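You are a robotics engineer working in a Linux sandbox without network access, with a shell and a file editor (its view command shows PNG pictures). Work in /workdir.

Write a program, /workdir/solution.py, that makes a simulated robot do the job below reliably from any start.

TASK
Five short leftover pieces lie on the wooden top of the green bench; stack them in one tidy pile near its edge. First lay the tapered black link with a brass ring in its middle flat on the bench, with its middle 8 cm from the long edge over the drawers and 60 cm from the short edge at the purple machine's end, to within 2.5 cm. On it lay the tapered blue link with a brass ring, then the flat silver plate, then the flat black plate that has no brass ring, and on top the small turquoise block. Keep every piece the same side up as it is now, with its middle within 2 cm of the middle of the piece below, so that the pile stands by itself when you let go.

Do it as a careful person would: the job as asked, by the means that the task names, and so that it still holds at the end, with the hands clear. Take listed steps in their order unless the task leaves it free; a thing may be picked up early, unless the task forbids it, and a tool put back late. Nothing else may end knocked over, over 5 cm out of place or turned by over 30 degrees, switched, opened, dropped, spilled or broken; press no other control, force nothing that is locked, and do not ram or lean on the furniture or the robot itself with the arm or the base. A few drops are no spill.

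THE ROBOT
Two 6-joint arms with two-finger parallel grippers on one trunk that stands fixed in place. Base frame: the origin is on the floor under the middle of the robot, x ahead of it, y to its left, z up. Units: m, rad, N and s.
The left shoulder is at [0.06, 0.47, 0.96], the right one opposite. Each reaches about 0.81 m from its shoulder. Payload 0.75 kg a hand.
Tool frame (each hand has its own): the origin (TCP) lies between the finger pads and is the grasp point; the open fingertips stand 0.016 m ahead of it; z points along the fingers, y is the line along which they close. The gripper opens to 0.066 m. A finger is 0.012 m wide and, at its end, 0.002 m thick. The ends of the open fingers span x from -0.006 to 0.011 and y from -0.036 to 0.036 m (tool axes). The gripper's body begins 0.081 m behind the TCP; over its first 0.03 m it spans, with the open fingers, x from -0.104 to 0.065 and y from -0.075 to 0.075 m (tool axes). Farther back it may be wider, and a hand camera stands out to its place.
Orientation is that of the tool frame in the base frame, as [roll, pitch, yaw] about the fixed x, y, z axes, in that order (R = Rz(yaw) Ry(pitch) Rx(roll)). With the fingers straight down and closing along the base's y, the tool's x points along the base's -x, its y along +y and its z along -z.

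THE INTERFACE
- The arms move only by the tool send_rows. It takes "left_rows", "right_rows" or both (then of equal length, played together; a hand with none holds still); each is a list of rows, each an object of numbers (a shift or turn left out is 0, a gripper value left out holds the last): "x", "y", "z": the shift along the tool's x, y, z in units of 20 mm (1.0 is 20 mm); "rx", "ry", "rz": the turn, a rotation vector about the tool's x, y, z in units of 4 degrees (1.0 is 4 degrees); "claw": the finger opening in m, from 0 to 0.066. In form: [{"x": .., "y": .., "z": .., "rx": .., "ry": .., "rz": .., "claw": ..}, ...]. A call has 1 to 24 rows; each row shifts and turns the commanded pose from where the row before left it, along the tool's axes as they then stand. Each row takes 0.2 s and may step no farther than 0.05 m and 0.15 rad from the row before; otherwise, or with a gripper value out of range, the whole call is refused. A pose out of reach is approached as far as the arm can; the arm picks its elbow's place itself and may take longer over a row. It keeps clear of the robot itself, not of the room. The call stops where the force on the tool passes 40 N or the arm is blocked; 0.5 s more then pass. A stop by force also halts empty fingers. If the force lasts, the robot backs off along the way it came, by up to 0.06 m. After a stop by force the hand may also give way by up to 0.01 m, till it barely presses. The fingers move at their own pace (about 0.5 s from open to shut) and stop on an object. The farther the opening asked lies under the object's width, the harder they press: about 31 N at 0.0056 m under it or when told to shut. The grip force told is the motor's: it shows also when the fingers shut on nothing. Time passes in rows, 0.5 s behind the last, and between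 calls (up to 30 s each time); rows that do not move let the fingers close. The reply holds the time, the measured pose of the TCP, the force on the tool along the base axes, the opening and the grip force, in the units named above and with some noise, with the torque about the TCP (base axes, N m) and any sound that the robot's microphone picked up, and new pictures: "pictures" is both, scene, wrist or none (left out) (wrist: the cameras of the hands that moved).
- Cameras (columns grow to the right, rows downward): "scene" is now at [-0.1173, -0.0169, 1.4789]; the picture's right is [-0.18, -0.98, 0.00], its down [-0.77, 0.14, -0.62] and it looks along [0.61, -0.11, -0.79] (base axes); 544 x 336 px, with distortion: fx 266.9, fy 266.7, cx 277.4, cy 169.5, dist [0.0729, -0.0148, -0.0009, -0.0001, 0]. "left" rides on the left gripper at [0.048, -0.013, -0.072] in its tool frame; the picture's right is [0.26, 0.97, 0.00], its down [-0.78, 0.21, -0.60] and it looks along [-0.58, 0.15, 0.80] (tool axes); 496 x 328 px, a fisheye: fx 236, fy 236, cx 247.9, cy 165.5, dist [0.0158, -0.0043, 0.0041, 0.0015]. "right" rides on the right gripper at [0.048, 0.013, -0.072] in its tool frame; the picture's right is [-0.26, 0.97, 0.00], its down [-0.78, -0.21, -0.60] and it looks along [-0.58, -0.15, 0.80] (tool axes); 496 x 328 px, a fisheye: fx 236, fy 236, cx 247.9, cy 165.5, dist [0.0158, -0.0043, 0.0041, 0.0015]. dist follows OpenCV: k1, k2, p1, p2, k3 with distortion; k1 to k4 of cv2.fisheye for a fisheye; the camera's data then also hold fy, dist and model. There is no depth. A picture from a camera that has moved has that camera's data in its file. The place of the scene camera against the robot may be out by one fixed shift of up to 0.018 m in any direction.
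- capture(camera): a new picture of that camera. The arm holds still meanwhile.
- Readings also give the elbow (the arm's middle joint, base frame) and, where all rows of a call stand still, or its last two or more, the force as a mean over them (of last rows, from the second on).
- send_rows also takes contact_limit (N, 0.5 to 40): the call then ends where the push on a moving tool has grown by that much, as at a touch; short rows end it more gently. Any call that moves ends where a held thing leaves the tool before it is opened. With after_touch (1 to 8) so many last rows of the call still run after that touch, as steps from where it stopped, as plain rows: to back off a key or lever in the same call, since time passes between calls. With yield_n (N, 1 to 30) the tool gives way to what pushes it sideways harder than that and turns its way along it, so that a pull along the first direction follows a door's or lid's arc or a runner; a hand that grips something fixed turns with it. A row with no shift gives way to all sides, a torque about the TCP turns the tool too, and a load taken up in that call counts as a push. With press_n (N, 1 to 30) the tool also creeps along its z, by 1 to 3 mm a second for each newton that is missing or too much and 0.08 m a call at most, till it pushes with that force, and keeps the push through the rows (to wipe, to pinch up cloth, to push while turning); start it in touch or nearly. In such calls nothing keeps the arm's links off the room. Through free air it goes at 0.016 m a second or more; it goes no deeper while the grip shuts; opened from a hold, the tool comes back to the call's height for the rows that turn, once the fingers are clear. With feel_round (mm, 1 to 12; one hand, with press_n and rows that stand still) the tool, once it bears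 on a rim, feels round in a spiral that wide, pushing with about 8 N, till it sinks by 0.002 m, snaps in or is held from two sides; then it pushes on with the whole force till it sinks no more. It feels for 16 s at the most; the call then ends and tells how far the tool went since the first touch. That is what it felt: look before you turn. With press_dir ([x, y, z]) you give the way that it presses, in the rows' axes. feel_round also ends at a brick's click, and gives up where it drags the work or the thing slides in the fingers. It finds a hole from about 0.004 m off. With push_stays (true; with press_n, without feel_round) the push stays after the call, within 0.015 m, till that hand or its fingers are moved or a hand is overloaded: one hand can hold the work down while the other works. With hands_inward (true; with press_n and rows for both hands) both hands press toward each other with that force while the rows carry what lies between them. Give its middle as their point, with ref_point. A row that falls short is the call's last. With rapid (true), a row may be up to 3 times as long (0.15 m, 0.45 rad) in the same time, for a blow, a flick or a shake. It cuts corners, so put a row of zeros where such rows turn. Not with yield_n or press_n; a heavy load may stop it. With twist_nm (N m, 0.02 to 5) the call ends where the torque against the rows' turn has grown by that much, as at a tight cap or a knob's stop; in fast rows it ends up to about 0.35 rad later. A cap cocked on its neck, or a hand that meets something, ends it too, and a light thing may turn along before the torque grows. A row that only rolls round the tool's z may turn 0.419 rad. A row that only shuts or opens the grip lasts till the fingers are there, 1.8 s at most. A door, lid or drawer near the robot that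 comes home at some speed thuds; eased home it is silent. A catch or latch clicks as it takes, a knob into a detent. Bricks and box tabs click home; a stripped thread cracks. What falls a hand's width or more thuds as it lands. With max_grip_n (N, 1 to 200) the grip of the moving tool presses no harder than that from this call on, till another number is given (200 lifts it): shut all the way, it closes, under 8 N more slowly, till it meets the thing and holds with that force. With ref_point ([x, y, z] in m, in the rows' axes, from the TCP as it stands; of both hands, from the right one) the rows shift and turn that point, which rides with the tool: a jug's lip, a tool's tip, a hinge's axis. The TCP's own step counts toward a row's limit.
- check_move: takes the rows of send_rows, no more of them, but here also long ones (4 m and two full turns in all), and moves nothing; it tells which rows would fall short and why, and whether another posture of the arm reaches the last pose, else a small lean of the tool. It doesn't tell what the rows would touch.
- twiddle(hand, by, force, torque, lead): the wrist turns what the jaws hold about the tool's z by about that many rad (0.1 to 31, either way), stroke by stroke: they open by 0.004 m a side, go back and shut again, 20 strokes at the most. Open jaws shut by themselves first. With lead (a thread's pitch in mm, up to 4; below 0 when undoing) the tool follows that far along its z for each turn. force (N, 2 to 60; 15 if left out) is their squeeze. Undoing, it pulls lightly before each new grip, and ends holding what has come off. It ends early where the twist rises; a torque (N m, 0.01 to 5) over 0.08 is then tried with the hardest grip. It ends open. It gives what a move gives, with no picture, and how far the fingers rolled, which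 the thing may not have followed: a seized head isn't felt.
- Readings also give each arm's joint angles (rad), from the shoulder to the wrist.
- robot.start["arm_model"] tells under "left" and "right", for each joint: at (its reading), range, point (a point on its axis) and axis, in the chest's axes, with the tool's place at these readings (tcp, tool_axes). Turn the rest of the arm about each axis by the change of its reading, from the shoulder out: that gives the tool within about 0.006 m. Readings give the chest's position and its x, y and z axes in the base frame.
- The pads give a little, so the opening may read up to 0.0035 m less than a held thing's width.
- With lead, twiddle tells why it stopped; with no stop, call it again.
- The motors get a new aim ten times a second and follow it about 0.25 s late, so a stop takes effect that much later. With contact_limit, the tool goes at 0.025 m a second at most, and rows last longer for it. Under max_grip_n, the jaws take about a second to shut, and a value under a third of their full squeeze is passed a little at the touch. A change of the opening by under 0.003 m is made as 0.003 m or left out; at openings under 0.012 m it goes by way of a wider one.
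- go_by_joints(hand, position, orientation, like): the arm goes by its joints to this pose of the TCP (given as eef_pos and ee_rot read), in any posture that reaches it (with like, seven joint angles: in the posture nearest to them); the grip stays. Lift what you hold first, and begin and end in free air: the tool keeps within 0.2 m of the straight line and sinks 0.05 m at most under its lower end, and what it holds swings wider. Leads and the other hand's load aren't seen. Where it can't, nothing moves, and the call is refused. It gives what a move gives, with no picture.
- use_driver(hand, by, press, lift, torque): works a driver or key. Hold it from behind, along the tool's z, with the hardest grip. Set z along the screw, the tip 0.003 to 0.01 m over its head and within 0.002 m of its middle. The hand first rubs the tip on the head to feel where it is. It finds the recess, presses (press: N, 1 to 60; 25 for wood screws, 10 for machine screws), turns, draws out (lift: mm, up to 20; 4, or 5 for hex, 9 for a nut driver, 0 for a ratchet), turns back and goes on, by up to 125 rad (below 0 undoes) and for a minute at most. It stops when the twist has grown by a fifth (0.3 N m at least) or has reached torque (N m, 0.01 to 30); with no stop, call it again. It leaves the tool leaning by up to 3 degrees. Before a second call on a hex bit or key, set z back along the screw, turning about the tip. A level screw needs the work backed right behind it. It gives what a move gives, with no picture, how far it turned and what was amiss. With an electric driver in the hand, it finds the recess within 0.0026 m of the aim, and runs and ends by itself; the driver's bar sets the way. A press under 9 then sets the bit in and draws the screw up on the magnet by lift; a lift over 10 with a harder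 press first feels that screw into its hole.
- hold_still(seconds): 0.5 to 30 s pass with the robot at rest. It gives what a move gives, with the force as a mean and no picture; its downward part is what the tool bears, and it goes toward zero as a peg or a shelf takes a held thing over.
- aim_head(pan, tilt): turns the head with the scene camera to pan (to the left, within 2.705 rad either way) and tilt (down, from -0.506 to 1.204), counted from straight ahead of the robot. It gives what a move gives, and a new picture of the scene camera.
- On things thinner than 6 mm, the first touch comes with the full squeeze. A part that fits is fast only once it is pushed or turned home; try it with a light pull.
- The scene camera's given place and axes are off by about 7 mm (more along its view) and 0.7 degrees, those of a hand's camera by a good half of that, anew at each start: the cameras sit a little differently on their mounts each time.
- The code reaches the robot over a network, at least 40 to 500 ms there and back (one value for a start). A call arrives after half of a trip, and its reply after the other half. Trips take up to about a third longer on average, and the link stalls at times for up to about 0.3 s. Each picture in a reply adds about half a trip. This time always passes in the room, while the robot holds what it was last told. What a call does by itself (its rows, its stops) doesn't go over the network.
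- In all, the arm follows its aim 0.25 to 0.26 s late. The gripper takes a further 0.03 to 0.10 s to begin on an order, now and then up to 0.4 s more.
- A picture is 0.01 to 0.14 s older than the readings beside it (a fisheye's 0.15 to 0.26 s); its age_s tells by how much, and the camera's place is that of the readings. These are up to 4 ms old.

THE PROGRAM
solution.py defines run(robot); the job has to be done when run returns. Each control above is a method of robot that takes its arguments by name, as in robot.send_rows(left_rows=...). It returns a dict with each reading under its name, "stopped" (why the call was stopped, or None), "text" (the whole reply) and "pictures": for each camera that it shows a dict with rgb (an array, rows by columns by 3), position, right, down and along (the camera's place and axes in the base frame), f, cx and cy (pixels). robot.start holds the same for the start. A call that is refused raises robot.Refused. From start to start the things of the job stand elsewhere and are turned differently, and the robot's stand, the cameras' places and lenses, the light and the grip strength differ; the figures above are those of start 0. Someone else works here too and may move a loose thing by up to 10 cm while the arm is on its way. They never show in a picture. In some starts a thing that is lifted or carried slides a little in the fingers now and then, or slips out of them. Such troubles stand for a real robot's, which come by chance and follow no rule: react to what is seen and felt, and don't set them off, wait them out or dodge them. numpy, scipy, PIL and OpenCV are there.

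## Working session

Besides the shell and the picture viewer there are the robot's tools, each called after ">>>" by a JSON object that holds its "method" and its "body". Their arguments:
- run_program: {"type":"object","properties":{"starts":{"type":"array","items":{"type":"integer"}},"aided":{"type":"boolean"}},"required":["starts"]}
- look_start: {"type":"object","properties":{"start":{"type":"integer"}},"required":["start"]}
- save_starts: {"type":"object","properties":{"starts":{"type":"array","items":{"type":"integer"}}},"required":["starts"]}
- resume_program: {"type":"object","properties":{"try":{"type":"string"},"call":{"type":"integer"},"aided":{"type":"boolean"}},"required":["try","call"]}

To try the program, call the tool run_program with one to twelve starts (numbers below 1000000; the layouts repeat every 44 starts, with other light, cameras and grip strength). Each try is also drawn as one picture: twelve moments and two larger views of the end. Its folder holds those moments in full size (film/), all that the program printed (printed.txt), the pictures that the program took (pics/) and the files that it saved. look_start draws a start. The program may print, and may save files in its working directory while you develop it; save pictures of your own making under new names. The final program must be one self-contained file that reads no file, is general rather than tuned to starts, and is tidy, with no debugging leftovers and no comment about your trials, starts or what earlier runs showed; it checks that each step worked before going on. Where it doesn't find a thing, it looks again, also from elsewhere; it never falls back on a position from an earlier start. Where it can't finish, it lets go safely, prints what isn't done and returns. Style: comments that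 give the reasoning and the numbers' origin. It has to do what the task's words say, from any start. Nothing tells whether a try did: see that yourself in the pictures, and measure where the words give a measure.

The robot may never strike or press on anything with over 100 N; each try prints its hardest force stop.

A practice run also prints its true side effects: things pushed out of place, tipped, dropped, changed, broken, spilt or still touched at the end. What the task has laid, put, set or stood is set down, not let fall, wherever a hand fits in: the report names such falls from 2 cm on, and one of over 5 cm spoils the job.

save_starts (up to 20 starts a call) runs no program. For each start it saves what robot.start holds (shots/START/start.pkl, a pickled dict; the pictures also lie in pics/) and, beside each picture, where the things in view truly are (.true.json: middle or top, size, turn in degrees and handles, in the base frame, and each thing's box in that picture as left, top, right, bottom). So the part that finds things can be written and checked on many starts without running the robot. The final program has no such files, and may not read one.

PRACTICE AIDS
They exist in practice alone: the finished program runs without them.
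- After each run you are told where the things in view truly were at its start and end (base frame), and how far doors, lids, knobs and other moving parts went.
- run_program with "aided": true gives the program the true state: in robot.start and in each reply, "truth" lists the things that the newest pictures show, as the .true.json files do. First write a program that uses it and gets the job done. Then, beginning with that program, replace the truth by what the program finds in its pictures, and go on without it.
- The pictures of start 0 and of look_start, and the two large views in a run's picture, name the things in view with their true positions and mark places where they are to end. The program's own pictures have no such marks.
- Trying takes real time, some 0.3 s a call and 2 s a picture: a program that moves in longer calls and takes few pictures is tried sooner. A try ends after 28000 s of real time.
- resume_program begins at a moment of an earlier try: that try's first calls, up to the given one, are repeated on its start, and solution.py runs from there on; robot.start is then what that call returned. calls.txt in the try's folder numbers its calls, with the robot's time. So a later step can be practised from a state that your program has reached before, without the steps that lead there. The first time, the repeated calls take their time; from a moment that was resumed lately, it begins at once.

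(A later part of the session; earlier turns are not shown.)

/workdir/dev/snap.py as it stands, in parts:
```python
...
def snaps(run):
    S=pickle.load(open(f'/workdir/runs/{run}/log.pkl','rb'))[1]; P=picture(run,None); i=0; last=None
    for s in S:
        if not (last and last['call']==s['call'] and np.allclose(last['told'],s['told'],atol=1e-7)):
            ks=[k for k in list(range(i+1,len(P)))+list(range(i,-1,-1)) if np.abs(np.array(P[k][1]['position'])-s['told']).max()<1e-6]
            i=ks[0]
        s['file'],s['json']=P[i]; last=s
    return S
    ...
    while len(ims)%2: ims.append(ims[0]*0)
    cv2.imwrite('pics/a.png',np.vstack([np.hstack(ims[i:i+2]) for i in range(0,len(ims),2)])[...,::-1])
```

>>> {"method": "run_program", "body": {"starts": [104,137,176,177,179,183,184,187,188,190,193,195], "aided": true}}

```text
start 104: the program ran to its end; ended at 430 s after 235 calls; force stops 0; side effects: none; picture: runs/018_start104/film.png
truly, at the start (base frame, m): rocker link middle [0.481, -0.009, 0.908], turned 90.0 degrees; wheel bench middle [0.644, 0.2, 0.45], turned -90.0 degrees; rocker link middle [0.36, 0.15, 0.908], turned 90.0 degrees; brake adapter middle [0.415, -0.115, 0.905], turned 90.0 degrees; brake adapter middle [0.431, 0.302, 0.905], turned -180.0 degrees; hose block middle [0.584, 0.198, 0.91], turned 90.0 degrees; spoke threader crank middle [0.55, -0.553, 0.944], turned to 0.0 degrees (shut 0.0, open 360.0); spoke clamp jaw middle [0.522, -0.38, 0.965], slid to 0.0 (shut 0.0, open 0.034); spoke clamp lever middle [0.59, -0.38, 1.002], turned to 0.0 degrees (shut 0.0, open 60.0); gauge needle middle [0.722, 0.095, 1.07], turned to 135.0 degrees (shut 0.0, open 270.0); rotor feeler middle [0.714, 0.075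, 0.995], slid to 0.0 (shut 0.0, open 0.02); spoke tension meter middle [0.4, 0.581, 0.91], turned -90.0 degrees
truly, at the end (base frame, m): rocker link middle [0.383, -0.001, 0.908], turned 90.0 degrees; wheel bench middle [0.644, 0.2, 0.45], turned -90.0 degrees; rocker link middle [0.383, -0.004, 0.924], turned 91.0 degrees; brake adapter middle [0.387, -0.013, 0.937], turned 89.0 degrees; brake adapter middle [0.391, -0.015, 0.947], turned -90.0 degrees; hose block middle [0.392, -0.014, 0.962], turned 90.0 degrees; red spoke key middle [0.4, 0.7, 0.904], turned -70.0 degrees; spoke tension meter middle [0.4, 0.581, 0.91], turned -90.0 degrees; rim feeler middle [0.588, 0.78, 1.09], slid to 0.0 (shut 0.0, open 0.02); spoke threader crank middle [0.55, -0.553, 0.944], turned to 0.0 degrees (shut 0.0, open 360.0); thread rolling die middle [0.564, -0.454, 0.962], turned to 0.0 degrees (shut 0.0, open 360.0)
truly, parts that move: spoke threader crank turns from 0 (shut) to 360 (open) degrees: 0 at the start, 0 to 0 on the way, 0 at the end; spoke clamp jaw slides from 0 (shut) to 34 (open) mm: 0 at the start, 0 to 0 on the way, 0 at the end; spoke clamp lever turns from 0 (shut) to 60 (open) degrees: 0 at the start, 0 to 0 on the way, 0 at the end; gauge needle turns from 0 (shut) to 270 (open) degrees: 135 at the start, 135 to 135 on the way, 135 at the end; rotor feeler slides from 0 (shut) to 20 (open) mm: 0 at the start, 0 to 0 on the way, 0 at the end; rim feeler slides from 0 (shut) to 20 (open) mm: 0 at the start, 0 to 0 on the way, 0 at the end; thread rolling die turns from 0 (shut) to 360 (open) degrees: 0 at the start, 0 to 0 on the way, 0 at the end; rotor on the gauge turns from 0 (shut) to 360 (open) degrees: 0 at the start, 0 to 0 on the way, 0 at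 the end
Setback: the fingers didn't get round the silver plate
The pile stands.

start 137: the program ran to its end; ended at 524 s after 258 calls; force stops 0; side effects: none; picture: runs/018_start137/film.png
truly, at the start (base frame, m): rocker link middle [0.484, 0.04, 0.908], turned 90.0 degrees; wheel bench middle [0.694, 0.3, 0.45], turned -90.0 degrees; rocker link middle [0.413, 0.225, 0.908], turned 90.0 degrees; brake adapter middle [0.536, -0.135, 0.905], turned 90.0 degrees; brake adapter middle [0.531, 0.295, 0.905], turned -180.0 degrees; hose block middle [0.549, 0.166, 0.91], turned 90.0 degrees; spoke threader crank middle [0.6, -0.453, 0.944], turned to 0.0 degrees (shut 0.0, open 360.0); spoke tension meter middle [0.45, 0.647, 0.91], turned -90.0 degrees; thread rolling die middle [0.614, -0.354, 0.962], turned to 0.0 degrees (shut 0.0, open 360.0); spoke clamp jaw middle [0.572, -0.28, 0.965], slid to 0.0 (shut 0.0, open 0.034); gauge needle middle [0.772, 0.195, 1.07], turned to 135.0 degrees (shut 0.0, open 270.0); rotor feeler middle [0.764, 0.175, 0.995], slid to 0.0 (shut 0.0, open 0.02); spoke clamp lever middle [0.64, -0.28, 1.002], turned to 0.0 degrees (shut 0.0, open 60.0)
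truly, at the end (base frame, m): rocker link middle [0.432, 0.096, 0.908], turned 90.0 degrees; wheel bench middle [0.694, 0.3, 0.45], turned -90.0 degrees; rocker link middle [0.431, 0.096, 0.924], turned 90.0 degrees; brake adapter middle [0.435, 0.098, 0.937], turned 89.0 degrees; brake adapter middle [0.435, 0.098, 0.947], turned -91.0 degrees; hose block middle [0.436, 0.097, 0.962], turned 89.0 degrees; spoke tension meter middle [0.45, 0.647, 0.91], turned -90.0 degrees; red spoke key middle [0.45, 0.8, 0.904], turned -70.0 degrees
truly, parts that move: spoke threader crank turns from 0 (shut) to 360 (open) degrees: 0 at the start, 0 to 0 on the way, 0 at the end; thread rolling die turns from 0 (shut) to 360 (open) degrees: 0 at the start, 0 to 0 on the way, 0 at the end; spoke clamp jaw slides from 0 (shut) to 34 (open) mm: 0 at the start, 0 to 0 on the way, 0 at the end; gauge needle turns from 0 (shut) to 270 (open) degrees: 135 at the start, 135 to 135 on the way, 135 at the end; rotor feeler slides from 0 (shut) to 20 (open) mm: 0 at the start, 0 to 0 on the way, 0 at the end; spoke clamp lever turns from 0 (shut) to 60 (open) degrees: 0 at the start, 0 to 0 on the way, 0 at the end; rotor on the gauge turns from 0 (shut) to 360 (open) degrees: 0 at the start, 0 to 0 on the way, 0 at the end; wheel bench upper right drawer slides from 0 (shut) to 380 (open) mm: 0 at the start, 0 to 0 on the way, 0 at the end
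The pile stands.

start 176: the program ran to its end; ended at 560 s after 257 calls; force stops 0; side effects: none; picture: runs/018_start176/film.png
truly, at the start (base frame, m): rocker link middle [0.523, -0.029, 0.908], turned 90.0 degrees; wheel bench middle [0.694, 0.2, 0.45], turned -90.0 degrees; rocker link middle [0.531, 0.23, 0.908], turned 90.0 degrees; brake adapter middle [0.428, -0.197, 0.905], turned 90.0 degrees; brake adapter middle [0.499, 0.4, 0.905], turned -180.0 degrees; hose block middle [0.553, 0.083, 0.91], turned 90.0 degrees; spoke threader crank middle [0.6, -0.553, 0.944], turned to 0.0 degrees (shut 0.0, open 360.0); thread rolling die middle [0.614, -0.454, 0.962], turned to 0.0 degrees (shut 0.0, open 360.0); spoke clamp jaw middle [0.572, -0.38, 0.965], slid to 0.0 (shut 0.0, open 0.034); spoke clamp lever middle [0.64, -0.38, 1.002], turned to 0.0 degrees (shut 0.0, open 60.0)
truly, at the end (base frame, m): rocker link middle [0.432, 0.002, 0.908], turned 90.0 degrees; wheel bench middle [0.694, 0.2, 0.45], turned -90.0 degrees; rocker link middle [0.432, -0.002, 0.924], turned 90.0 degrees; brake adapter middle [0.431, 0.001, 0.937], turned 90.0 degrees; brake adapter middle [0.432, -0.002, 0.947], turned -91.0 degrees; hose block middle [0.434, -0.004, 0.962], turned 89.0 degrees; red spoke key middle [0.45, 0.7, 0.904], turned -70.0 degrees; spoke tension meter middle [0.45, 0.597, 0.91], turned -90.0 degrees; rim feeler middle [0.638, 0.78, 1.09], slid to 0.0 (shut 0.0, open 0.02); spoke threader crank middle [0.6, -0.553, 0.944], turned to 0.0 degrees (shut 0.0, open 360.0)
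truly, parts that move: spoke threader crank turns from 0 (shut) to 360 (open) degrees: 0 at the start, 0 to 0 on the way, 0 at the end; thread rolling die turns from 0 (shut) to 360 (open) degrees: 0 at the start, 0 to 0 on the way, 0 at the end; spoke clamp jaw slides from 0 (shut) to 34 (open) mm: 0 at the start, 0 to 0 on the way, 0 at the end; spoke clamp lever turns from 0 (shut) to 60 (open) degrees: 0 at the start, 0 to 0 on the way, 0 at the end; rim feeler slides from 0 (shut) to 20 (open) mm: 0 at the start, 0 to 0 on the way, 0 at the end; rotor feeler slides from 0 (shut) to 20 (open) mm: 0 at the start, 0 to 0 on the way, 0 at the end; rotor on the gauge turns from 0 (shut) to 360 (open) degrees: 0 at the start, 0 to 0 on the way, 0 at the end; wheel bench upper right drawer slides from 0 (shut) to 380 (open) mm: 0 at the start, 0 to 0 on the way, 0 at the end
Setback: the blue link isn't where it was
Setback: stopped in row 5 (left hand): the held thing left the tool; the commanded pose is now the measured one
The pile stands.

start 177: the program ran to its end; ended at 509 s after 251 calls; force stops 0; side effects: none; picture: runs/018_start177/film.png
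truly, at the start (base frame, m): rocker link middle [0.313, -0.097, 0.908], turned 90.0 degrees; wheel bench middle [0.644, 0.2, 0.45], turned -90.0 degrees; rocker link middle [0.34, 0.185, 0.908], turned 90.0 degrees; brake adapter middle [0.483, -0.25, 0.905], turned 90.0 degrees; brake adapter middle [0.56, 0.288, 0.905], turned -180.0 degrees; hose block middle [0.605, 0.116, 0.91], turned 90.0 degrees; spoke tension meter middle [0.46, 0.5, 0.91], turned -90.0 degrees; gauge needle middle [0.722, 0.095, 1.07], turned to 135.0 degrees (shut 0.0, open 270.0); rotor feeler middle [0.714, 0.075, 0.995], slid to 0.0 (shut 0.0, open 0.02); spoke clamp lever middle [0.59, -0.38, 1.002], turned to 0.0 degrees (shut 0.0, open 60.0)
truly, at the end (base frame, m): rocker link middle [0.383, 0.001, 0.908], turned 90.0 degrees; wheel bench middle [0.644, 0.2, 0.45], turned -90.0 degrees; rocker link middle [0.384, -0.001, 0.924], turned 91.0 degrees; brake adapter middle [0.384, -0.002, 0.937], turned 90.0 degrees; brake adapter middle [0.385, -0.005, 0.947], turned 90.0 degrees; hose block middle [0.384, -0.004, 0.962], turned 89.0 degrees; red spoke key middle [0.4, 0.7, 0.904], turned -70.0 degrees; rim feeler middle [0.588, 0.78, 1.09], slid to 0.0 (shut 0.0, open 0.02); spoke tension meter middle [0.46, 0.5, 0.91], turned -90.0 degrees; spoke threader crank middle [0.55, -0.553, 0.944], turned to 0.0 degrees (shut 0.0, open 360.0); thread rolling die middle [0.564, -0.454, 0.962], turned to 0.0 degrees (shut 0.0, open 360.0)
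truly, parts that move: gauge needle turns from 0 (shut) to 270 (open) degrees: 135 at the start, 135 to 135 on the way, 135 at the end; rotor feeler slides from 0 (shut) to 20 (open) mm: 0 at the start, 0 to 0 on the way, 0 at the end; spoke clamp lever turns from 0 (shut) to 60 (open) degrees: 0 at the start, 0 to 0 on the way, 0 at the end; rim feeler slides from 0 (shut) to 20 (open) mm: 0 at the start, 0 to 0 on the way, 0 at the end; spoke threader crank turns from 0 (shut) to 360 (open) degrees: 0 at the start, 0 to 0 on the way, 0 at the end; thread rolling die turns from 0 (shut) to 360 (open) degrees: 0 at the start, 0 to 0 on the way, 0 at the end; spoke clamp jaw slides from 0 (shut) to 34 (open) mm: 0 at the start, 0 to 0 on the way, 0 at the end; wheel bench upper right drawer slides from 0 (shut) to 380 (open) mm: 0 at the start, 0 to 0 on the way, 0 at the end
Setback: the black link isn't where it was
The pile stands.

start 179: the program ran to its end; ended at 549 s after 263 calls; force stops 0; side effects: brake adapter tipped; picture: runs/018_start179/film.png
truly, at the start (base frame, m): rocker link middle [0.376, 0.011, 0.908], turned 90.0 degrees; wheel bench middle [0.594, 0.25, 0.45], turned -90.0 degrees; rocker link middle [0.412, 0.194, 0.908], turned 90.0 degrees; brake adapter middle [0.279, -0.225, 0.905], turned 90.0 degrees; brake adapter middle [0.378, 0.374, 0.905], turned -180.0 degrees; hose block middle [0.521, 0.062, 0.91], turned 90.0 degrees; gauge needle middle [0.672, 0.145, 1.07], turned to 135.0 degrees (shut 0.0, open 270.0); rotor feeler middle [0.664, 0.125, 0.995], slid to 0.0 (shut 0.0, open 0.02); spoke clamp jaw middle [0.472, -0.33, 0.965], slid to 0.0 (shut 0.0, open 0.034); spoke tension meter middle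 [0.35, 0.594, 0.91], turned -90.0 degrees; spoke clamp lever middle [0.54, -0.33, 1.002], turned to 0.0 degrees (shut 0.0, open 60.0); wheel bench upper right drawer middle [0.491, -0.114, 0.714], slid to 0.0 (shut 0.0, open 0.38); rag middle [0.68, -0.147, 0.903], its own corners [[0.749, -0.216, 0.906], [0.751, -0.079, 0.905], [0.613, -0.076, 0.903], [0.61, -0.215, 0.904]], 100% lying open
truly, at the end (base frame, m): rocker link middle [0.327, 0.051, 0.908], turned 86.0 degrees; wheel bench middle [0.594, 0.25, 0.45], turned -90.0 degrees; rocker link middle [0.326, 0.05, 0.924], turned 87.0 degrees; brake adapter middle [0.326, 0.048, 0.937], turned 87.0 degrees; brake adapter middle [0.325, 0.045, 0.947], turned -93.0 degrees; hose block middle [0.327, 0.043, 0.962], turned 88.0 degrees; red spoke key middle [0.35, 0.75, 0.904], turned -70.0 degrees; spoke tension meter middle [0.35, 0.594, 0.91], turned -90.0 degrees; rim feeler middle [0.538, 0.83, 1.09], slid to 0.0 (shut 0.0, open 0.02); spoke threader crank middle [0.5, -0.503, 0.944], turned to 0.0 degrees (shut 0.0, open 360.0)
truly, parts that move: gauge needle turns from 0 (shut) to 270 (open) degrees: 135 at the start, 135 to 135 on the way, 135 at the end; rotor feeler slides from 0 (shut) to 20 (open) mm: 0 at the start, 0 to 0 on the way, 0 at the end; spoke clamp jaw slides from 0 (shut) to 34 (open) mm: 0 at the start, 0 to 0 on the way, 0 at the end; spoke clamp lever turns from 0 (shut) to 60 (open) degrees: 0 at the start, 0 to 0 on the way, 0 at the end; wheel bench upper right drawer slides from 0 (shut) to 380 (open) mm: 0 at the start, 0 to 0 on the way, 0 at the end; thread rolling die turns from 0 (shut) to 360 (open) degrees: 0 at the start, 0 to 0 on the way, 0 at the end; spoke threader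 crank turns from 0 (shut) to 360 (open) degrees: 0 at the start, 0 to 0 on the way, 0 at the end; rim feeler slides from 0 (shut) to 20 (open) mm: 0 at the start, 0 to 0 on the way, 0 at the end
Setback: stopped in row 9 (right hand): the held thing left the tool; the commanded pose is now the measured one
The pile stands.

start 183: the program ran to its end; ended at 589 s after 282 calls; force stops 0; side effects: none; picture: runs/018_start183/film.png
truly, at the start (base frame, m): rocker link middle [0.358, -0.151, 0.908], turned 90.0 degrees; wheel bench middle [0.594, 0.05, 0.45], turned -90.0 degrees; rocker link middle [0.303, 0.046, 0.908], turned 90.0 degrees; brake adapter middle [0.41, -0.274, 0.905], turned 90.0 degrees; brake adapter middle [0.471, 0.171, 0.905], turned -180.0 degrees; hose block middle [0.459, -0.131, 0.91], turned 90.0 degrees; rotor feeler middle [0.664, -0.075, 0.995], slid to 0.0 (shut 0.0, open 0.02); gauge needle middle [0.672, -0.055, 1.07], turned to 135.0 degrees (shut 0.0, open 270.0); spoke clamp jaw middle [0.472, -0.53, 0.965], slid to 0.0 (shut 0.0, open 0.034); spoke clamp lever middle [0.54, -0.53, 1.002], turned to 0.0 degrees (shut 0.0, open 60.0); rag middle [0.68, -0.347, 0.903], its own corners [[0.749, -0.417, 0.906], [0.751, -0.279, 0.905], [0.612, -0.276, 0.903], [0.61, -0.415, 0.904]], 100% lying open; wheel bench upper right drawer middle [0.491, -0.314, 0.714], slid to 0.0 (shut 0.0, open 0.38); rotor on the gauge middle [0.747, -0.133, 1.05], turned to 0.0 degrees (shut 0.0, open 360.0); spoke tension meter middle [0.35, 0.42, 0.91], turned -90.0 degrees
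truly, at the end (base frame, m): rocker link middle [0.333, -0.149, 0.908], turned 90.0 degrees; wheel bench middle [0.594, 0.05, 0.45], turned -90.0 degrees; rocker link middle [0.334, -0.148, 0.924], turned 90.0 degrees; brake adapter middle [0.336, -0.152, 0.937], turned 89.0 degrees; brake adapter middle [0.337, -0.15, 0.947], turned 90.0 degrees; hose block middle [0.336, -0.149, 0.962], turned 90.0 degrees; red spoke key middle [0.35, 0.55, 0.904], turned -70.0 degrees; spoke threader crank middle [0.5, -0.703, 0.944], turned to 0.0 degrees (shut 0.0, open 360.0); spoke clamp jaw middle [0.472, -0.53, 0.965], slid to 0.0 (shut 0.0, open 0.034); thread rolling die middle [0.514, -0.604, 0.962], turned to 0.0 degrees (shut 0.0, open 360.0); spoke clamp lever middle [0.54, -0.53, 1.002], turned to 0.0 degrees (shut 0.0, open 60.0); spoke tension meter middle [0.35, 0.42, 0.91], turned -90.0 degrees
truly, parts that move: rotor feeler slides from 0 (shut) to 20 (open) mm: 0 at the start, 0 to 0 on the way, 0 at the end; gauge needle turns from 0 (shut) to 270 (open) degrees: 135 at the start, 135 to 135 on the way, 135 at the end; spoke clamp jaw slides from 0 (shut) to 34 (open) mm: 0 at the start, 0 to 0 on the way, 0 at the end; spoke clamp lever turns from 0 (shut) to 60 (open) degrees: 0 at the start, 0 to 0 on the way, 0 at the end; wheel bench upper right drawer slides from 0 (shut) to 380 (open) mm: 0 at the start, 0 to 0 on the way, 0 at the end; rotor on the gauge turns from 0 (shut) to 360 (open) degrees: 0 at the start, 0 to 0 on the way, 0 at the end; spoke threader crank turns from 0 (shut) to 360 (open) degrees: 0 at the start, 0 to 0 on the way, 0 at the end; rim feeler slides from 0 (shut) to 20 (open) mm: 0 at the start, 0 to 0 on the way, 0 at the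 end
Setback: the black plate doesn't come to rest at its place
The pile stands.

start 184: the program ran to its end; ended at 381 s after 194 calls; force stops 0; side effects: none; picture: runs/018_start184/film.png
truly, at the start (base frame, m): rocker link middle [0.397, 0.031, 0.908], turned 90.0 degrees; wheel bench middle [0.644, 0.25, 0.45], turned -90.0 degrees; rocker link middle [0.489, 0.081, 0.908], turned 90.0 degrees; brake adapter middle [0.462, -0.144, 0.905], turned 90.0 degrees; brake adapter middle [0.352, 0.315, 0.905], turned -180.0 degrees; hose block middle [0.595, 0.188, 0.91], turned 90.0 degrees; spoke clamp jaw middle [0.522, -0.33, 0.965], slid to 0.0 (shut 0.0, open 0.034); gauge needle middle [0.722, 0.145, 1.07], turned to 135.0 degrees (shut 0.0, open 270.0); rotor feeler middle [0.714, 0.125, 0.995], slid to 0.0 (shut 0.0, open 0.02); spoke clamp lever middle [0.59, -0.33, 1.002], turned to 0.0 degrees (shut 0.0, open 60.0); spoke tension meter middle [0.456, 0.55, 0.91], turned -90.0 degrees; wheel bench upper right drawer middle [0.541, -0.114, 0.714], slid to 0.0 (shut 0.0, open 0.38)
truly, at the end (base frame, m): rocker link middle [0.384, 0.05, 0.908], turned 90.0 degrees; wheel bench middle [0.644, 0.25, 0.45], turned -90.0 degrees; rocker link middle [0.384, 0.046, 0.924], turned 89.0 degrees; brake adapter middle [0.384, 0.047, 0.937], turned 89.0 degrees; brake adapter middle [0.385, 0.047, 0.947], turned -91.0 degrees; hose block middle [0.386, 0.044, 0.962], turned 89.0 degrees; red spoke key middle [0.4, 0.75, 0.904], turned -70.0 degrees; spoke tension meter middle [0.456, 0.55, 0.91], turned -90.0 degrees; rim feeler middle [0.588, 0.83, 1.09], slid to 0.0 (shut 0.0, open 0.02); spoke threader crank middle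 [0.55, -0.503, 0.944], turned to 0.0 degrees (shut 0.0, open 360.0)
truly, parts that move: spoke clamp jaw slides from 0 (shut) to 34 (open) mm: 0 at the start, 0 to 0 on the way, 0 at the end; gauge needle turns from 0 (shut) to 270 (open) degrees: 135 at the start, 135 to 135 on the way, 135 at the end; rotor feeler slides from 0 (shut) to 20 (open) mm: 0 at the start, 0 to 0 on the way, 0 at the end; spoke clamp lever turns from 0 (shut) to 60 (open) degrees: 0 at the start, 0 to 0 on the way, 0 at the end; wheel bench upper right drawer slides from 0 (shut) to 380 (open) mm: 0 at the start, 0 to 0 on the way, 0 at the end; spoke threader crank turns from 0 (shut) to 360 (open) degrees: 0 at the start, 0 to 0 on the way, 0 at the end; rim feeler slides from 0 (shut) to 20 (open) mm: 0 at the start, 0 to 0 on the way, 0 at the end; rotor on the gauge turns from 0 (shut) to 360 (open) degrees: 0 at the start, 0 to 0 on the way, 0 at the end
The pile stands.

start 187: the program ran to its end; ended at 476 s after 256 calls; force stops 0; side effects: none; picture: runs/018_start187/film.png
truly, at the start (base frame, m): rocker link middle [0.3, -0.141, 0.908], turned 90.0 degrees; wheel bench middle [0.594, 0.15, 0.45], turned -90.0 degrees; rocker link middle [0.335, 0.143, 0.908], turned 90.0 degrees; brake adapter middle [0.369, -0.178, 0.905], turned 90.0 degrees; brake adapter middle [0.455, 0.106, 0.905], turned -180.0 degrees; hose block middle [0.546, -0.085, 0.91], turned 90.0 degrees; spoke clamp jaw middle [0.472, -0.43, 0.965], slid to 0.0 (shut 0.0, open 0.034); gauge needle middle [0.672, 0.045, 1.07], turned to 135.0 degrees (shut 0.0, open 270.0); spoke tension meter middle [0.403, 0.45, 0.91], turned -90.0 degrees; rotor feeler middle [0.664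, 0.025, 0.995], slid to 0.0 (shut 0.0, open 0.02); spoke clamp lever middle [0.54, -0.43, 1.002], turned to 0.0 degrees (shut 0.0, open 60.0)
truly, at the end (base frame, m): rocker link middle [0.332, -0.05, 0.908], turned 90.0 degrees; wheel bench middle [0.594, 0.15, 0.45], turned -90.0 degrees; rocker link middle [0.334, -0.052, 0.924], turned 90.0 degrees; brake adapter middle [0.335, -0.052, 0.937], turned 90.0 degrees; brake adapter middle [0.336, -0.051, 0.947], turned 91.0 degrees; hose block middle [0.337, -0.053, 0.962], turned 91.0 degrees; red spoke key middle [0.35, 0.65, 0.904], turned -70.0 degrees; rim feeler middle [0.538, 0.73, 1.09], slid to 0.0 (shut 0.0, open 0.02); spoke threader crank middle [0.5, -0.603, 0.944], turned to 0.0 degrees (shut 0.0, open 360.0); spoke tension meter middle [0.403, 0.45, 0.91], turned -90.0 degrees; thread rolling die middle [0.514, -0.504, 0.962], turned to 0.0 degrees (shut 0.0, open 360.0); spoke clamp jaw middle [0.472, -0.43, 0.965], slid to 0.0 (shut 0.0, open 0.034); spoke clamp lever middle [0.54, -0.43, 1.002], turned to 0.0 degrees (shut 0.0, open 60.0)
truly, parts that move: spoke clamp jaw slides from 0 (shut) to 34 (open) mm: 0 at the start, 0 to 0 on the way, 0 at the end; gauge needle turns from 0 (shut) to 270 (open) degrees: 135 at the start, 135 to 135 on the way, 135 at the end; rotor feeler slides from 0 (shut) to 20 (open) mm: 0 at the start, 0 to 0 on the way, 0 at the end; spoke clamp lever turns from 0 (shut) to 60 (open) degrees: 0 at the start, 0 to 0 on the way, 0 at the end; spoke threader crank turns from 0 (shut) to 360 (open) degrees: 0 at the start, 0 to 0 on the way, 0 at the end; thread rolling die turns from 0 (shut) to 360 (open) degrees: 0 at the start, 0 to 0 on the way, 0 at the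 end; rim feeler slides from 0 (shut) to 20 (open) mm: 0 at the start, 0 to 0 on the way, 0 at the end; wheel bench upper right drawer slides from 0 (shut) to 380 (open) mm: 0 at the start, 0 to 0 on the way, 0 at the end
Setback: stopped in row 5 (right hand): the held thing left the tool; the commanded pose is now the measured one
Setback: the turquoise block is out of this grip's reach
The pile stands.

start 188: the program ran to its end; ended at 443 s after 215 calls; force stops 0; side effects: none; picture: runs/018_start188/film.png
truly, at the start (base frame, m): rocker link middle [0.499, 0.153, 0.908], turned 90.0 degrees; wheel bench middle [0.694, 0.25, 0.45], turned -90.0 degrees; rocker link middle [0.429, 0.225, 0.908], turned 90.0 degrees; brake adapter middle [0.48, -0.106, 0.905], turned 90.0 degrees; brake adapter middle [0.554, 0.342, 0.905], turned -180.0 degrees; hose block middle [0.496, 0.264, 0.91], turned 90.0 degrees; spoke tension meter middle [0.45, 0.633, 0.91], turned -90.0 degrees; red spoke key middle [0.45, 0.75, 0.904], turned -70.0 degrees; gauge needle middle [0.772, 0.145, 1.07], turned to 135.0 degrees (shut 0.0, open 270.0); rotor feeler middle [0.764, 0.125, 0.995], slid to 0.0 (shut 0.0, open 0.02)
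truly, at the end (base frame, m): rocker link middle [0.433, 0.048, 0.908], turned 90.0 degrees; wheel bench middle [0.694, 0.25, 0.45], turned -90.0 degrees; rocker link middle [0.434, 0.047, 0.924], turned 91.0 degrees; brake adapter middle [0.436, 0.05, 0.937], turned 91.0 degrees; brake adapter middle [0.436, 0.054, 0.947], turned 91.0 degrees; hose block middle [0.439, 0.056, 0.962], turned 90.0 degrees; spoke tension meter middle [0.45, 0.633, 0.91], turned -90.0 degrees; red spoke key middle [0.45, 0.75, 0.904], turned -70.0 degrees; rim feeler middle [0.638, 0.83, 1.09], slid to 0.0 (shut 0.0, open 0.02)
truly, parts that move: gauge needle turns from 0 (shut) to 270 (open) degrees: 135 at the start, 135 to 135 on the way, 135 at the end; rotor feeler slides from 0 (shut) to 20 (open) mm: 0 at the start, 0 to 0 on the way, 0 at the end; spoke threader crank turns from 0 (shut) to 360 (open) degrees: 0 at the start, 0 to 0 on the way, 0 at the end; rim feeler slides from 0 (shut) to 20 (open) mm: 0 at the start, 0 to 0 on the way, 0 at the end; rotor on the gauge turns from 0 (shut) to 360 (open) degrees: 0 at the start, 0 to 0 on the way, 0 at the end; wheel bench upper right drawer slides from 0 (shut) to 380 (open) mm: 0 at the start, 0 to 0 on the way, 0 at the end; wheel bench lower right drawer slides from 0 (shut) to 380 (open) mm: 0 at the start, 0 to 0 on the way, 0 at the end; spoke clamp jaw slides from 0 (shut) to 34 (open) mm: 0 at the start, 0 to 0 on the way, 0 at the end
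Setback: the black link isn't where it was
The pile stands.

start 190: the program ran to its end; ended at 851 s after 378 calls; force stops 0; side effects: none; picture: runs/018_start190/film.png
truly, at the start (base frame, m): rocker link middle [0.334, 0.036, 0.908], turned 90.0 degrees; wheel bench middle [0.644, 0.25, 0.45], turned -90.0 degrees; rocker link middle [0.347, 0.16, 0.908], turned 90.0 degrees; brake adapter middle [0.479, -0.307, 0.905], turned 90.0 degrees; brake adapter middle [0.49, 0.306, 0.905], turned -180.0 degrees; hose block middle [0.559, 0.181, 0.91], turned 90.0 degrees; spoke clamp jaw middle [0.522, -0.33, 0.965], slid to 0.0 (shut 0.0, open 0.034); gauge needle middle [0.722, 0.145, 1.07], turned to 135.0 degrees (shut 0.0, open 270.0); rotor feeler middle [0.714, 0.125, 0.995], slid to 0.0 (shut 0.0, open 0.02); spoke tension meter middle [0.462, 0.55, 0.91], turned -90.0 degrees; wheel bench upper right drawer middle [0.541, -0.114, 0.714], slid to 0.0 (shut 0.0, open 0.38)
truly, at the end (base frame, m): rocker link middle [0.383, 0.048, 0.908], turned 89.0 degrees; wheel bench middle [0.644, 0.25, 0.45], turned -90.0 degrees; rocker link middle [0.384, 0.047, 0.924], turned 89.0 degrees; brake adapter middle [0.385, 0.044, 0.937], turned -91.0 degrees; brake adapter middle [0.387, 0.049, 0.947], turned 90.0 degrees; hose block middle [0.387, 0.047, 0.962], turned 89.0 degrees; red spoke key middle [0.4, 0.75, 0.904], turned -70.0 degrees; spoke tension meter middle [0.462, 0.55, 0.91], turned -90.0 degrees; rim feeler middle [0.588, 0.83, 1.09], slid to 0.0 (shut 0.0, open 0.02); spoke threader crank middle [0.55, -0.503, 0.944], turned to 0.0 degrees (shut 0.0, open 360.0)
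truly, parts that move: spoke clamp jaw slides from 0 (shut) to 34 (open) mm: 0 at the start, 0 to 0 on the way, 0 at the end; gauge needle turns from 0 (shut) to 270 (open) degrees: 135 at the start, 135 to 135 on the way, 135 at the end; rotor feeler slides from 0 (shut) to 20 (open) mm: 0 at the start, 0 to 0 on the way, 0 at the end; wheel bench upper right drawer slides from 0 (shut) to 380 (open) mm: 0 at the start, 0 to 0 on the way, 0 at the end; spoke threader crank turns from 0 (shut) to 360 (open) degrees: 0 at the start, 0 to 0 on the way, 0 at the end; rim feeler slides from 0 (shut) to 20 (open) mm: 0 at the start, 0 to 0 on the way, 0 at the end; spoke clamp lever turns from 0 (shut) to 60 (open) degrees: 0 at the start, 0 to 0 on the way, 0 at the end; wheel bench lower right drawer slides from 0 (shut) to 380 (open) mm: 0 at the start, 0 to 0 on the way, 0 at the end
Setback: stopped in row 4 (right hand): the held thing left the tool; the commanded pose is now the measured one
Setback: stopped in row 10 (left hand): the held thing left the tool; the commanded pose is now the measured one
Setback: stopped in row 5 (left hand): the held thing left the tool; the commanded pose is now the measured one
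The pile stands.

start 193: the program ran to its end; ended at 416 s after 210 calls; force stops 0; side effects: none; picture: runs/018_start193/film.png
truly, at the start (base frame, m): rocker link middle [0.34, -0.215, 0.908], turned 90.0 degrees; wheel bench middle [0.594, 0.05, 0.45], turned -90.0 degrees; rocker link middle [0.401, 0.092, 0.908], turned 90.0 degrees; brake adapter middle [0.424, -0.223, 0.905], turned 90.0 degrees; brake adapter middle [0.29, 0.152, 0.905], turned -180.0 degrees; hose block middle [0.54, -0.143, 0.91], turned 90.0 degrees; rotor feeler middle [0.664, -0.075, 0.995], slid to 0.0 (shut 0.0, open 0.02); gauge needle middle [0.672, -0.055, 1.07], turned to 135.0 degrees (shut 0.0, open 270.0); spoke tension meter middle [0.35, 0.389, 0.91], turned -90.0 degrees; spoke clamp jaw middle [0.472, -0.53, 0.965], slid to 0.0 (shut 0.0, open 0.034); wheel bench upper right drawer middle [0.491, -0.314, 0.714], slid to 0.0 (shut 0.0, open 0.38); spoke clamp lever middle [0.54, -0.53, 1.002], turned to 0.0 degrees (shut 0.0, open 60.0); rotor on the gauge middle [0.747, -0.133, 1.05], turned to 0.0 degrees (shut 0.0, open 360.0); rag middle [0.68, -0.347, 0.903], its own corners [[0.749, -0.417, 0.906], [0.751, -0.279, 0.905], [0.612, -0.276, 0.903], [0.61, -0.415, 0.904]], 100% lying open
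truly, at the end (base frame, m): rocker link middle [0.33, -0.149, 0.908], turned 89.0 degrees; wheel bench middle [0.594, 0.05, 0.45], turned -90.0 degrees; rocker link middle [0.33, -0.152, 0.924], turned 89.0 degrees; brake adapter middle [0.329, -0.149, 0.937], turned 89.0 degrees; brake adapter middle [0.331, -0.151, 0.947], turned -91.0 degrees; hose block middle [0.332, -0.152, 0.962], turned 89.0 degrees; red spoke key middle [0.35, 0.55, 0.904], turned -70.0 degrees; rim feeler middle [0.538, 0.63, 1.09], slid to 0.0 (shut 0.0, open 0.02); spoke threader crank middle [0.5, -0.703, 0.944], turned to 0.0 degrees (shut 0.0, open 360.0); spoke clamp jaw middle [0.472, -0.53, 0.965], slid to 0.0 (shut 0.0, open 0.034); thread rolling die middle [0.514, -0.604, 0.962], turned to 0.0 degrees (shut 0.0, open 360.0); spoke clamp lever middle [0.54, -0.53, 1.002], turned to 0.0 degrees (shut 0.0, open 60.0); spoke tension meter middle [0.35, 0.389, 0.91], turned -90.0 degrees
truly, parts that move: rotor feeler slides from 0 (shut) to 20 (open) mm: 0 at the start, 0 to 0 on the way, 0 at the end; gauge needle turns from 0 (shut) to 270 (open) degrees: 135 at the start, 135 to 135 on the way, 135 at the end; spoke clamp jaw slides from 0 (shut) to 34 (open) mm: 0 at the start, 0 to 0 on the way, 0 at the end; wheel bench upper right drawer slides from 0 (shut) to 380 (open) mm: 0 at the start, 0 to 0 on the way, 0 at the end; spoke clamp lever turns from 0 (shut) to 60 (open) degrees: 0 at the start, 0 to 0 on the way, 0 at the end; rotor on the gauge turns from 0 (shut) to 360 (open) degrees: 0 at the start, 0 to 0 on the way, 0 at the end; rim feeler slides from 0 (shut) to 20 (open) mm: 0 at the start, 0 to 0 on the way, 0 at the end; spoke threader crank turns from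 0 (shut) to 360 (open) degrees: 0 at the start, 0 to 0 on the way, 0 at the end
Setback: the blue link isn't where it was
The pile stands.

start 195: the program ran to its end; ended at 432 s after 217 calls; force stops 0; side effects: none; picture: runs/018_start195/film.png
truly, at the start (base frame, m): rocker link middle [0.486, 0.047, 0.908], turned 90.0 degrees; wheel bench middle [0.644, 0.3, 0.45], turned -90.0 degrees; rocker link middle [0.375, 0.236, 0.908], turned 90.0 degrees; brake adapter middle [0.334, -0.143, 0.905], turned 90.0 degrees; brake adapter middle [0.518, 0.258, 0.905], turned -180.0 degrees; hose block middle [0.658, 0.134, 0.91], turned 90.0 degrees; spoke threader crank middle [0.55, -0.453, 0.944], turned to 0.0 degrees (shut 0.0, open 360.0); gauge needle middle [0.722, 0.195, 1.07], turned to 135.0 degrees (shut 0.0, open 270.0); rotor feeler middle [0.714, 0.175, 0.995], slid to 0.0 (shut 0.0, open 0.02); spoke clamp jaw middle [0.522, -0.28, 0.965], slid to 0.0 (shut 0.0, open 0.034); spoke tension meter middle [0.454, 0.6, 0.91], turned -90.0 degrees; spoke clamp lever middle [0.59, -0.28, 1.002], turned to 0.0 degrees (shut 0.0, open 60.0)
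truly, at the end (base frame, m): rocker link middle [0.381, 0.1, 0.908], turned 90.0 degrees; wheel bench middle [0.644, 0.3, 0.45], turned -90.0 degrees; rocker link middle [0.382, 0.1, 0.924], turned 90.0 degrees; brake adapter middle [0.385, 0.1, 0.937], turned 89.0 degrees; brake adapter middle [0.385, 0.099, 0.947], turned -91.0 degrees; hose block middle [0.387, 0.104, 0.962], turned 90.0 degrees; red spoke key middle [0.4, 0.8, 0.904], turned -70.0 degrees; spoke tension meter middle [0.454, 0.6, 0.91], turned -90.0 degrees; rim feeler middle [0.588, 0.88, 1.09], slid to 0.0 (shut 0.0, open 0.02); spoke threader crank middle [0.55, -0.453, 0.944], turned to 0.0 degrees (shut 0.0, open 360.0)
truly, parts that move: spoke threader crank turns from 0 (shut) to 360 (open) degrees: 0 at the start, 0 to 0 on the way, 0 at the end; gauge needle turns from 0 (shut) to 270 (open) degrees: 135 at the start, 135 to 135 on the way, 135 at the end; rotor feeler slides from 0 (shut) to 20 (open) mm: 0 at the start, 0 to 0 on the way, 0 at the end; spoke clamp jaw slides from 0 (shut) to 34 (open) mm: 0 at the start, 0 to 0 on the way, 0 at the end; spoke clamp lever turns from 0 (shut) to 60 (open) degrees: 0 at the start, 0 to 0 on the way, 0 at the end; rim feeler slides from 0 (shut) to 20 (open) mm: 0 at the start, 0 to 0 on the way, 0 at the end; rotor on the gauge turns from 0 (shut) to 360 (open) degrees: 0 at the start, 0 to 0 on the way, 0 at the end; wheel bench upper right drawer slides from 0 (shut) to 380 (open) mm: 0 at the start, 0 to 0 on the way, 0 at the end
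Setback: the blue link isn't where it was
The pile stands.
```

```bash
cd /workdir; grep -n -B8 -A22 "STOPPED" runs/018_start179/log.txt | cut -c1-250
```

```text
67-102 PUT skew 0
68-103   load su [100] state [1.1 -0.0 -0.8] [0.9 1.1 0.1] open 39.6  LOAD[28.0 320.7 32.1] tilt[1.0 0.7] err[-0.9 -3.4 0.1] -0.6
69-103 look r hand[28 316 51] moved[-0.0 -0.0 -0.0][0.0 0.0 0.0] strain[0] sc[] su[20]  LOAD[28.0 320.7 32.1] tilt[1.0 0.7] err[-0.9 -3.4 0.1] -0.5 :: 
70-104   settle n1 first [2 0 0] miss [1.7 0.1 0.2] lag [2 -5 3 -1]
71-105   carried to [134 539 32] 90
72-106   load su [100] state [1.1 -0.1 -0.8] [1.0 1.3 0.3] open 39.6  LOAD[133.0 539.9 56.8] tilt[-0.3 0.2] err[0.1 -4.1 -1.2] -1.1 TILT2
73-106 look r hand[132 537 78] moved[-1.0 0.9 1.6][0.1 -0.7 0.1] strain[1] sc[91/86 82/88 91/47] su[97 94 55]  LOAD[132.3 540.8 58.4] tilt[-0.2 -0.5] err[-0.8 -3.1 0.4] -1.0 TILT2 :: blul[79 599 16] 90^ err[-1.5 -1.8 -0.0] 0.0 | turb[270 610 -0] 89 e
74-107   settle n1 first [-0 1 2] miss [-0.3 1.3 1.5] lag [2 -1 -0 -1]
75:108 STOPPED stopped in row 9 (right hand): the held thing left the tool; the commanded pose is now the measured one
76-109 SETBACK in _send stopped in row 9 (right hand): the held thing left the tool; the commanded pose is now the measured one
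77-110   grip 60 -> 60.1 hand [89.6 583.3 74.6]
78-112 FALLEN silver plate sure sc 88/82 90/80 86/81 79/81 74/79 68/77 63/76 57/75 tilt [0.0 0.0] silp[137 569 0] 77
79-119 head strain [0] sc [83/100 77/100 86/100 90/100 74/100] su [95 92 78 100 81] []
80-119 SURVEY blal[76 598 -0] 90 | blul[77 599 16] 90^ | silp[137 569 0] 77 | blap[128 923 -0] 0 | turb[270 610 -0] 90  clutter 1
81-119 SLIDE[21.7 12.5 0.0] silver plate left lean 12 skew 0 aside 0 q [-1.00 0.84 0.87 0.19 1.32 2.37]
82-120   grip 16 -> 15.8 hand [-20.2 1248.1 233.2]
83-127 look l hand[122 578 106] moved[2.0 1.7 0.4][0.0 0.1 -0.5] strain[0] sc[95/100] su[100 45]  :: silp[136 569 0] 77
84-128   settle n1 first [1 0 4] miss [1.0 0.0 3.8] lag [-0 12 -8 4]
85-129 look l hand[130 572 52] moved[0.6 1.0 0.1][-0.6 0.4 0.5] strain[1] sc[90/40 94/39 92/73] su[100 100 30]  :: blul[75 599 16] 88^ | silp[137 569 0] 77
86-133   settle n4 first [1 -0 1] miss [-0.5 -0.7 -1.1] lag [-6 12 -9 4]
87-136   touch miss [1.7 -1.6 -0.6] F [-4.5, 5.4, 5.3]
88-139 look l hand[142 578 76] moved[0.1 0.1 -0.2][0.0 -0.0 -0.0] strain[0] sc[86/47 86/48 94/90] su[100 100 45]  :: blul[75 599 16] 87^ err[-1.3 -1.9 -0.1] 0.4 | silp[156 573 0] 77 err[-1.0 -1.9 0.0] 0.6 TILT180
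89-146 head strain [0] sc [85/100 80/100 91/100 90/100 74/100] su [97 100 77 100 82] []
90-146 SURVEY blal[74 598 -0] 90 err[-2.8 -2.9 -0.0] 4.1 | blul[75 599 16] 87^ err[-1.4 -1.9 -0.1] 0.4 | silp[156 574 0] 77 err[-0.9 -1.5 0.0] 0.8 TILT180 | blap[128 923 -0] 0 err[-0.4 -1.2 -0.0] 0.3 | turb[270 610 -0] 90 err[-0.9 -2.1 -0.0] -0.1  cl
91-146 PICK silver plate left lean 12 skew 0 aside 0 q [-0.86 0.92 0.76 -0.12 1.39 -2.14]
92-147   grip 60 -> 59.8 hand [-14.6 1249.7 234.2]
93-153 look l hand[159 592 97] moved[-3.6 -1.2 -1.3][0.3 -0.1 0.5] strain[1] sc[86/67 82/70 88/100 22/60 5/5] su[96 100 50]  :: blul[75 599 16] 87^ err[-1.0 -1.6 -0.1] 0.2 | silp[156 573 0] 77 err[-0.9 -1.8 0.0] 0.8 TILT180
94-154   settle n1 first [0 0 1] miss [0.2 0.2 0.7] lag [0 -6 -5 -1]
95-155 look l hand[157 581 44] moved[-0.3 -0.6 0.2][0.2 -0.1 -0.2] strain[0] sc[84/57 83/59 86/100] su[94 100 40]  :: blul[75 600 16] 87^ err[-1.4 -1.4 -0.0] 0.3 | silp[156 573 -0] 77 err[-1.1 -1.6 -0.0] 0.6 TILT180
96-156   settle n1 first [0 0 1] miss [0.2 0.1 0.6] lag [0 -6 -5 1]
97-158 look l hand[156 576 20] moved[-0.4 -0.1 -0.0][0.1 -0.1 -0.2] strain[0] sc[91/42 88/44 77/100] su[100 100 25]  :: blul[75 600 16] 87^ err[-1.4 -1.5 0.1] 0.2 | silp[156 573 -0] 77 err[-1.2 -1.7 -0.0] 0.6 TILT180
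```

View /workdir/runs/018_start179/film.png

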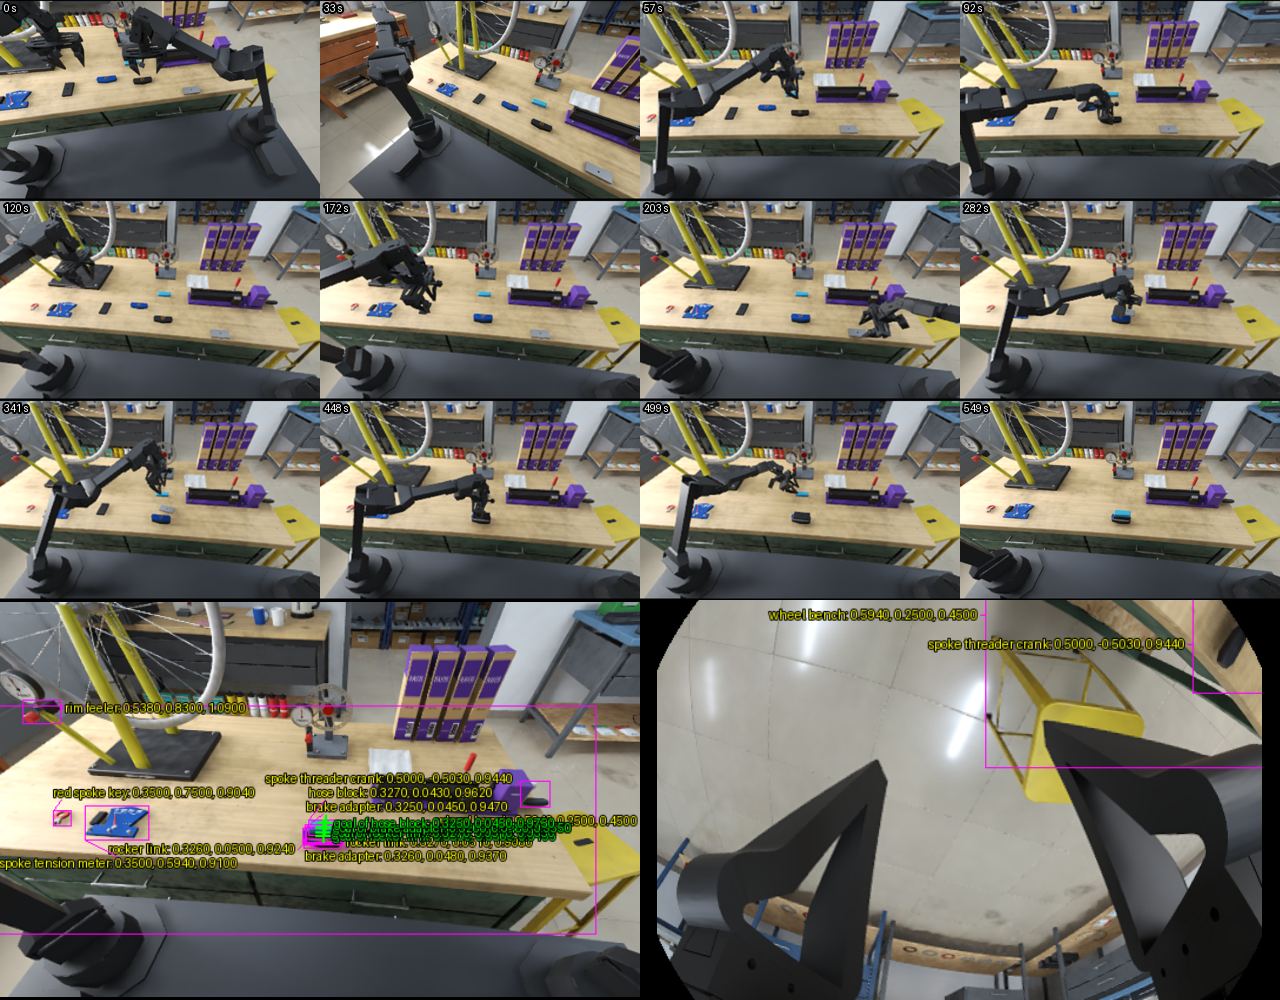

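```bash
cd /workdir && export PYTHONPATH=$PYTHONPATH:dev && cat > /tmp/t2.py <<'EOF'
from snap import *
S=snaps('018_start179'); ims=[]
for c in (94,96,98,112,127,153,155,158,119):
    s=min([s for s in S],key=lambda s:abs(s['call']-c)); im=cv2.imread(s['file'][:-4]+'png'); 
    im=cv2.resize(im,(496,328)); cv2.putText(im,str(s['call']),(5,20),0,.7,(0,255,0),2); ims.append(im)
cv2.imwrite('pics/a.png',np.vstack([np.hstack(ims[i:i+3]) for i in range(0,9,3)]))
EOF
python /tmp/t2.py
```

```text
(no output)
```

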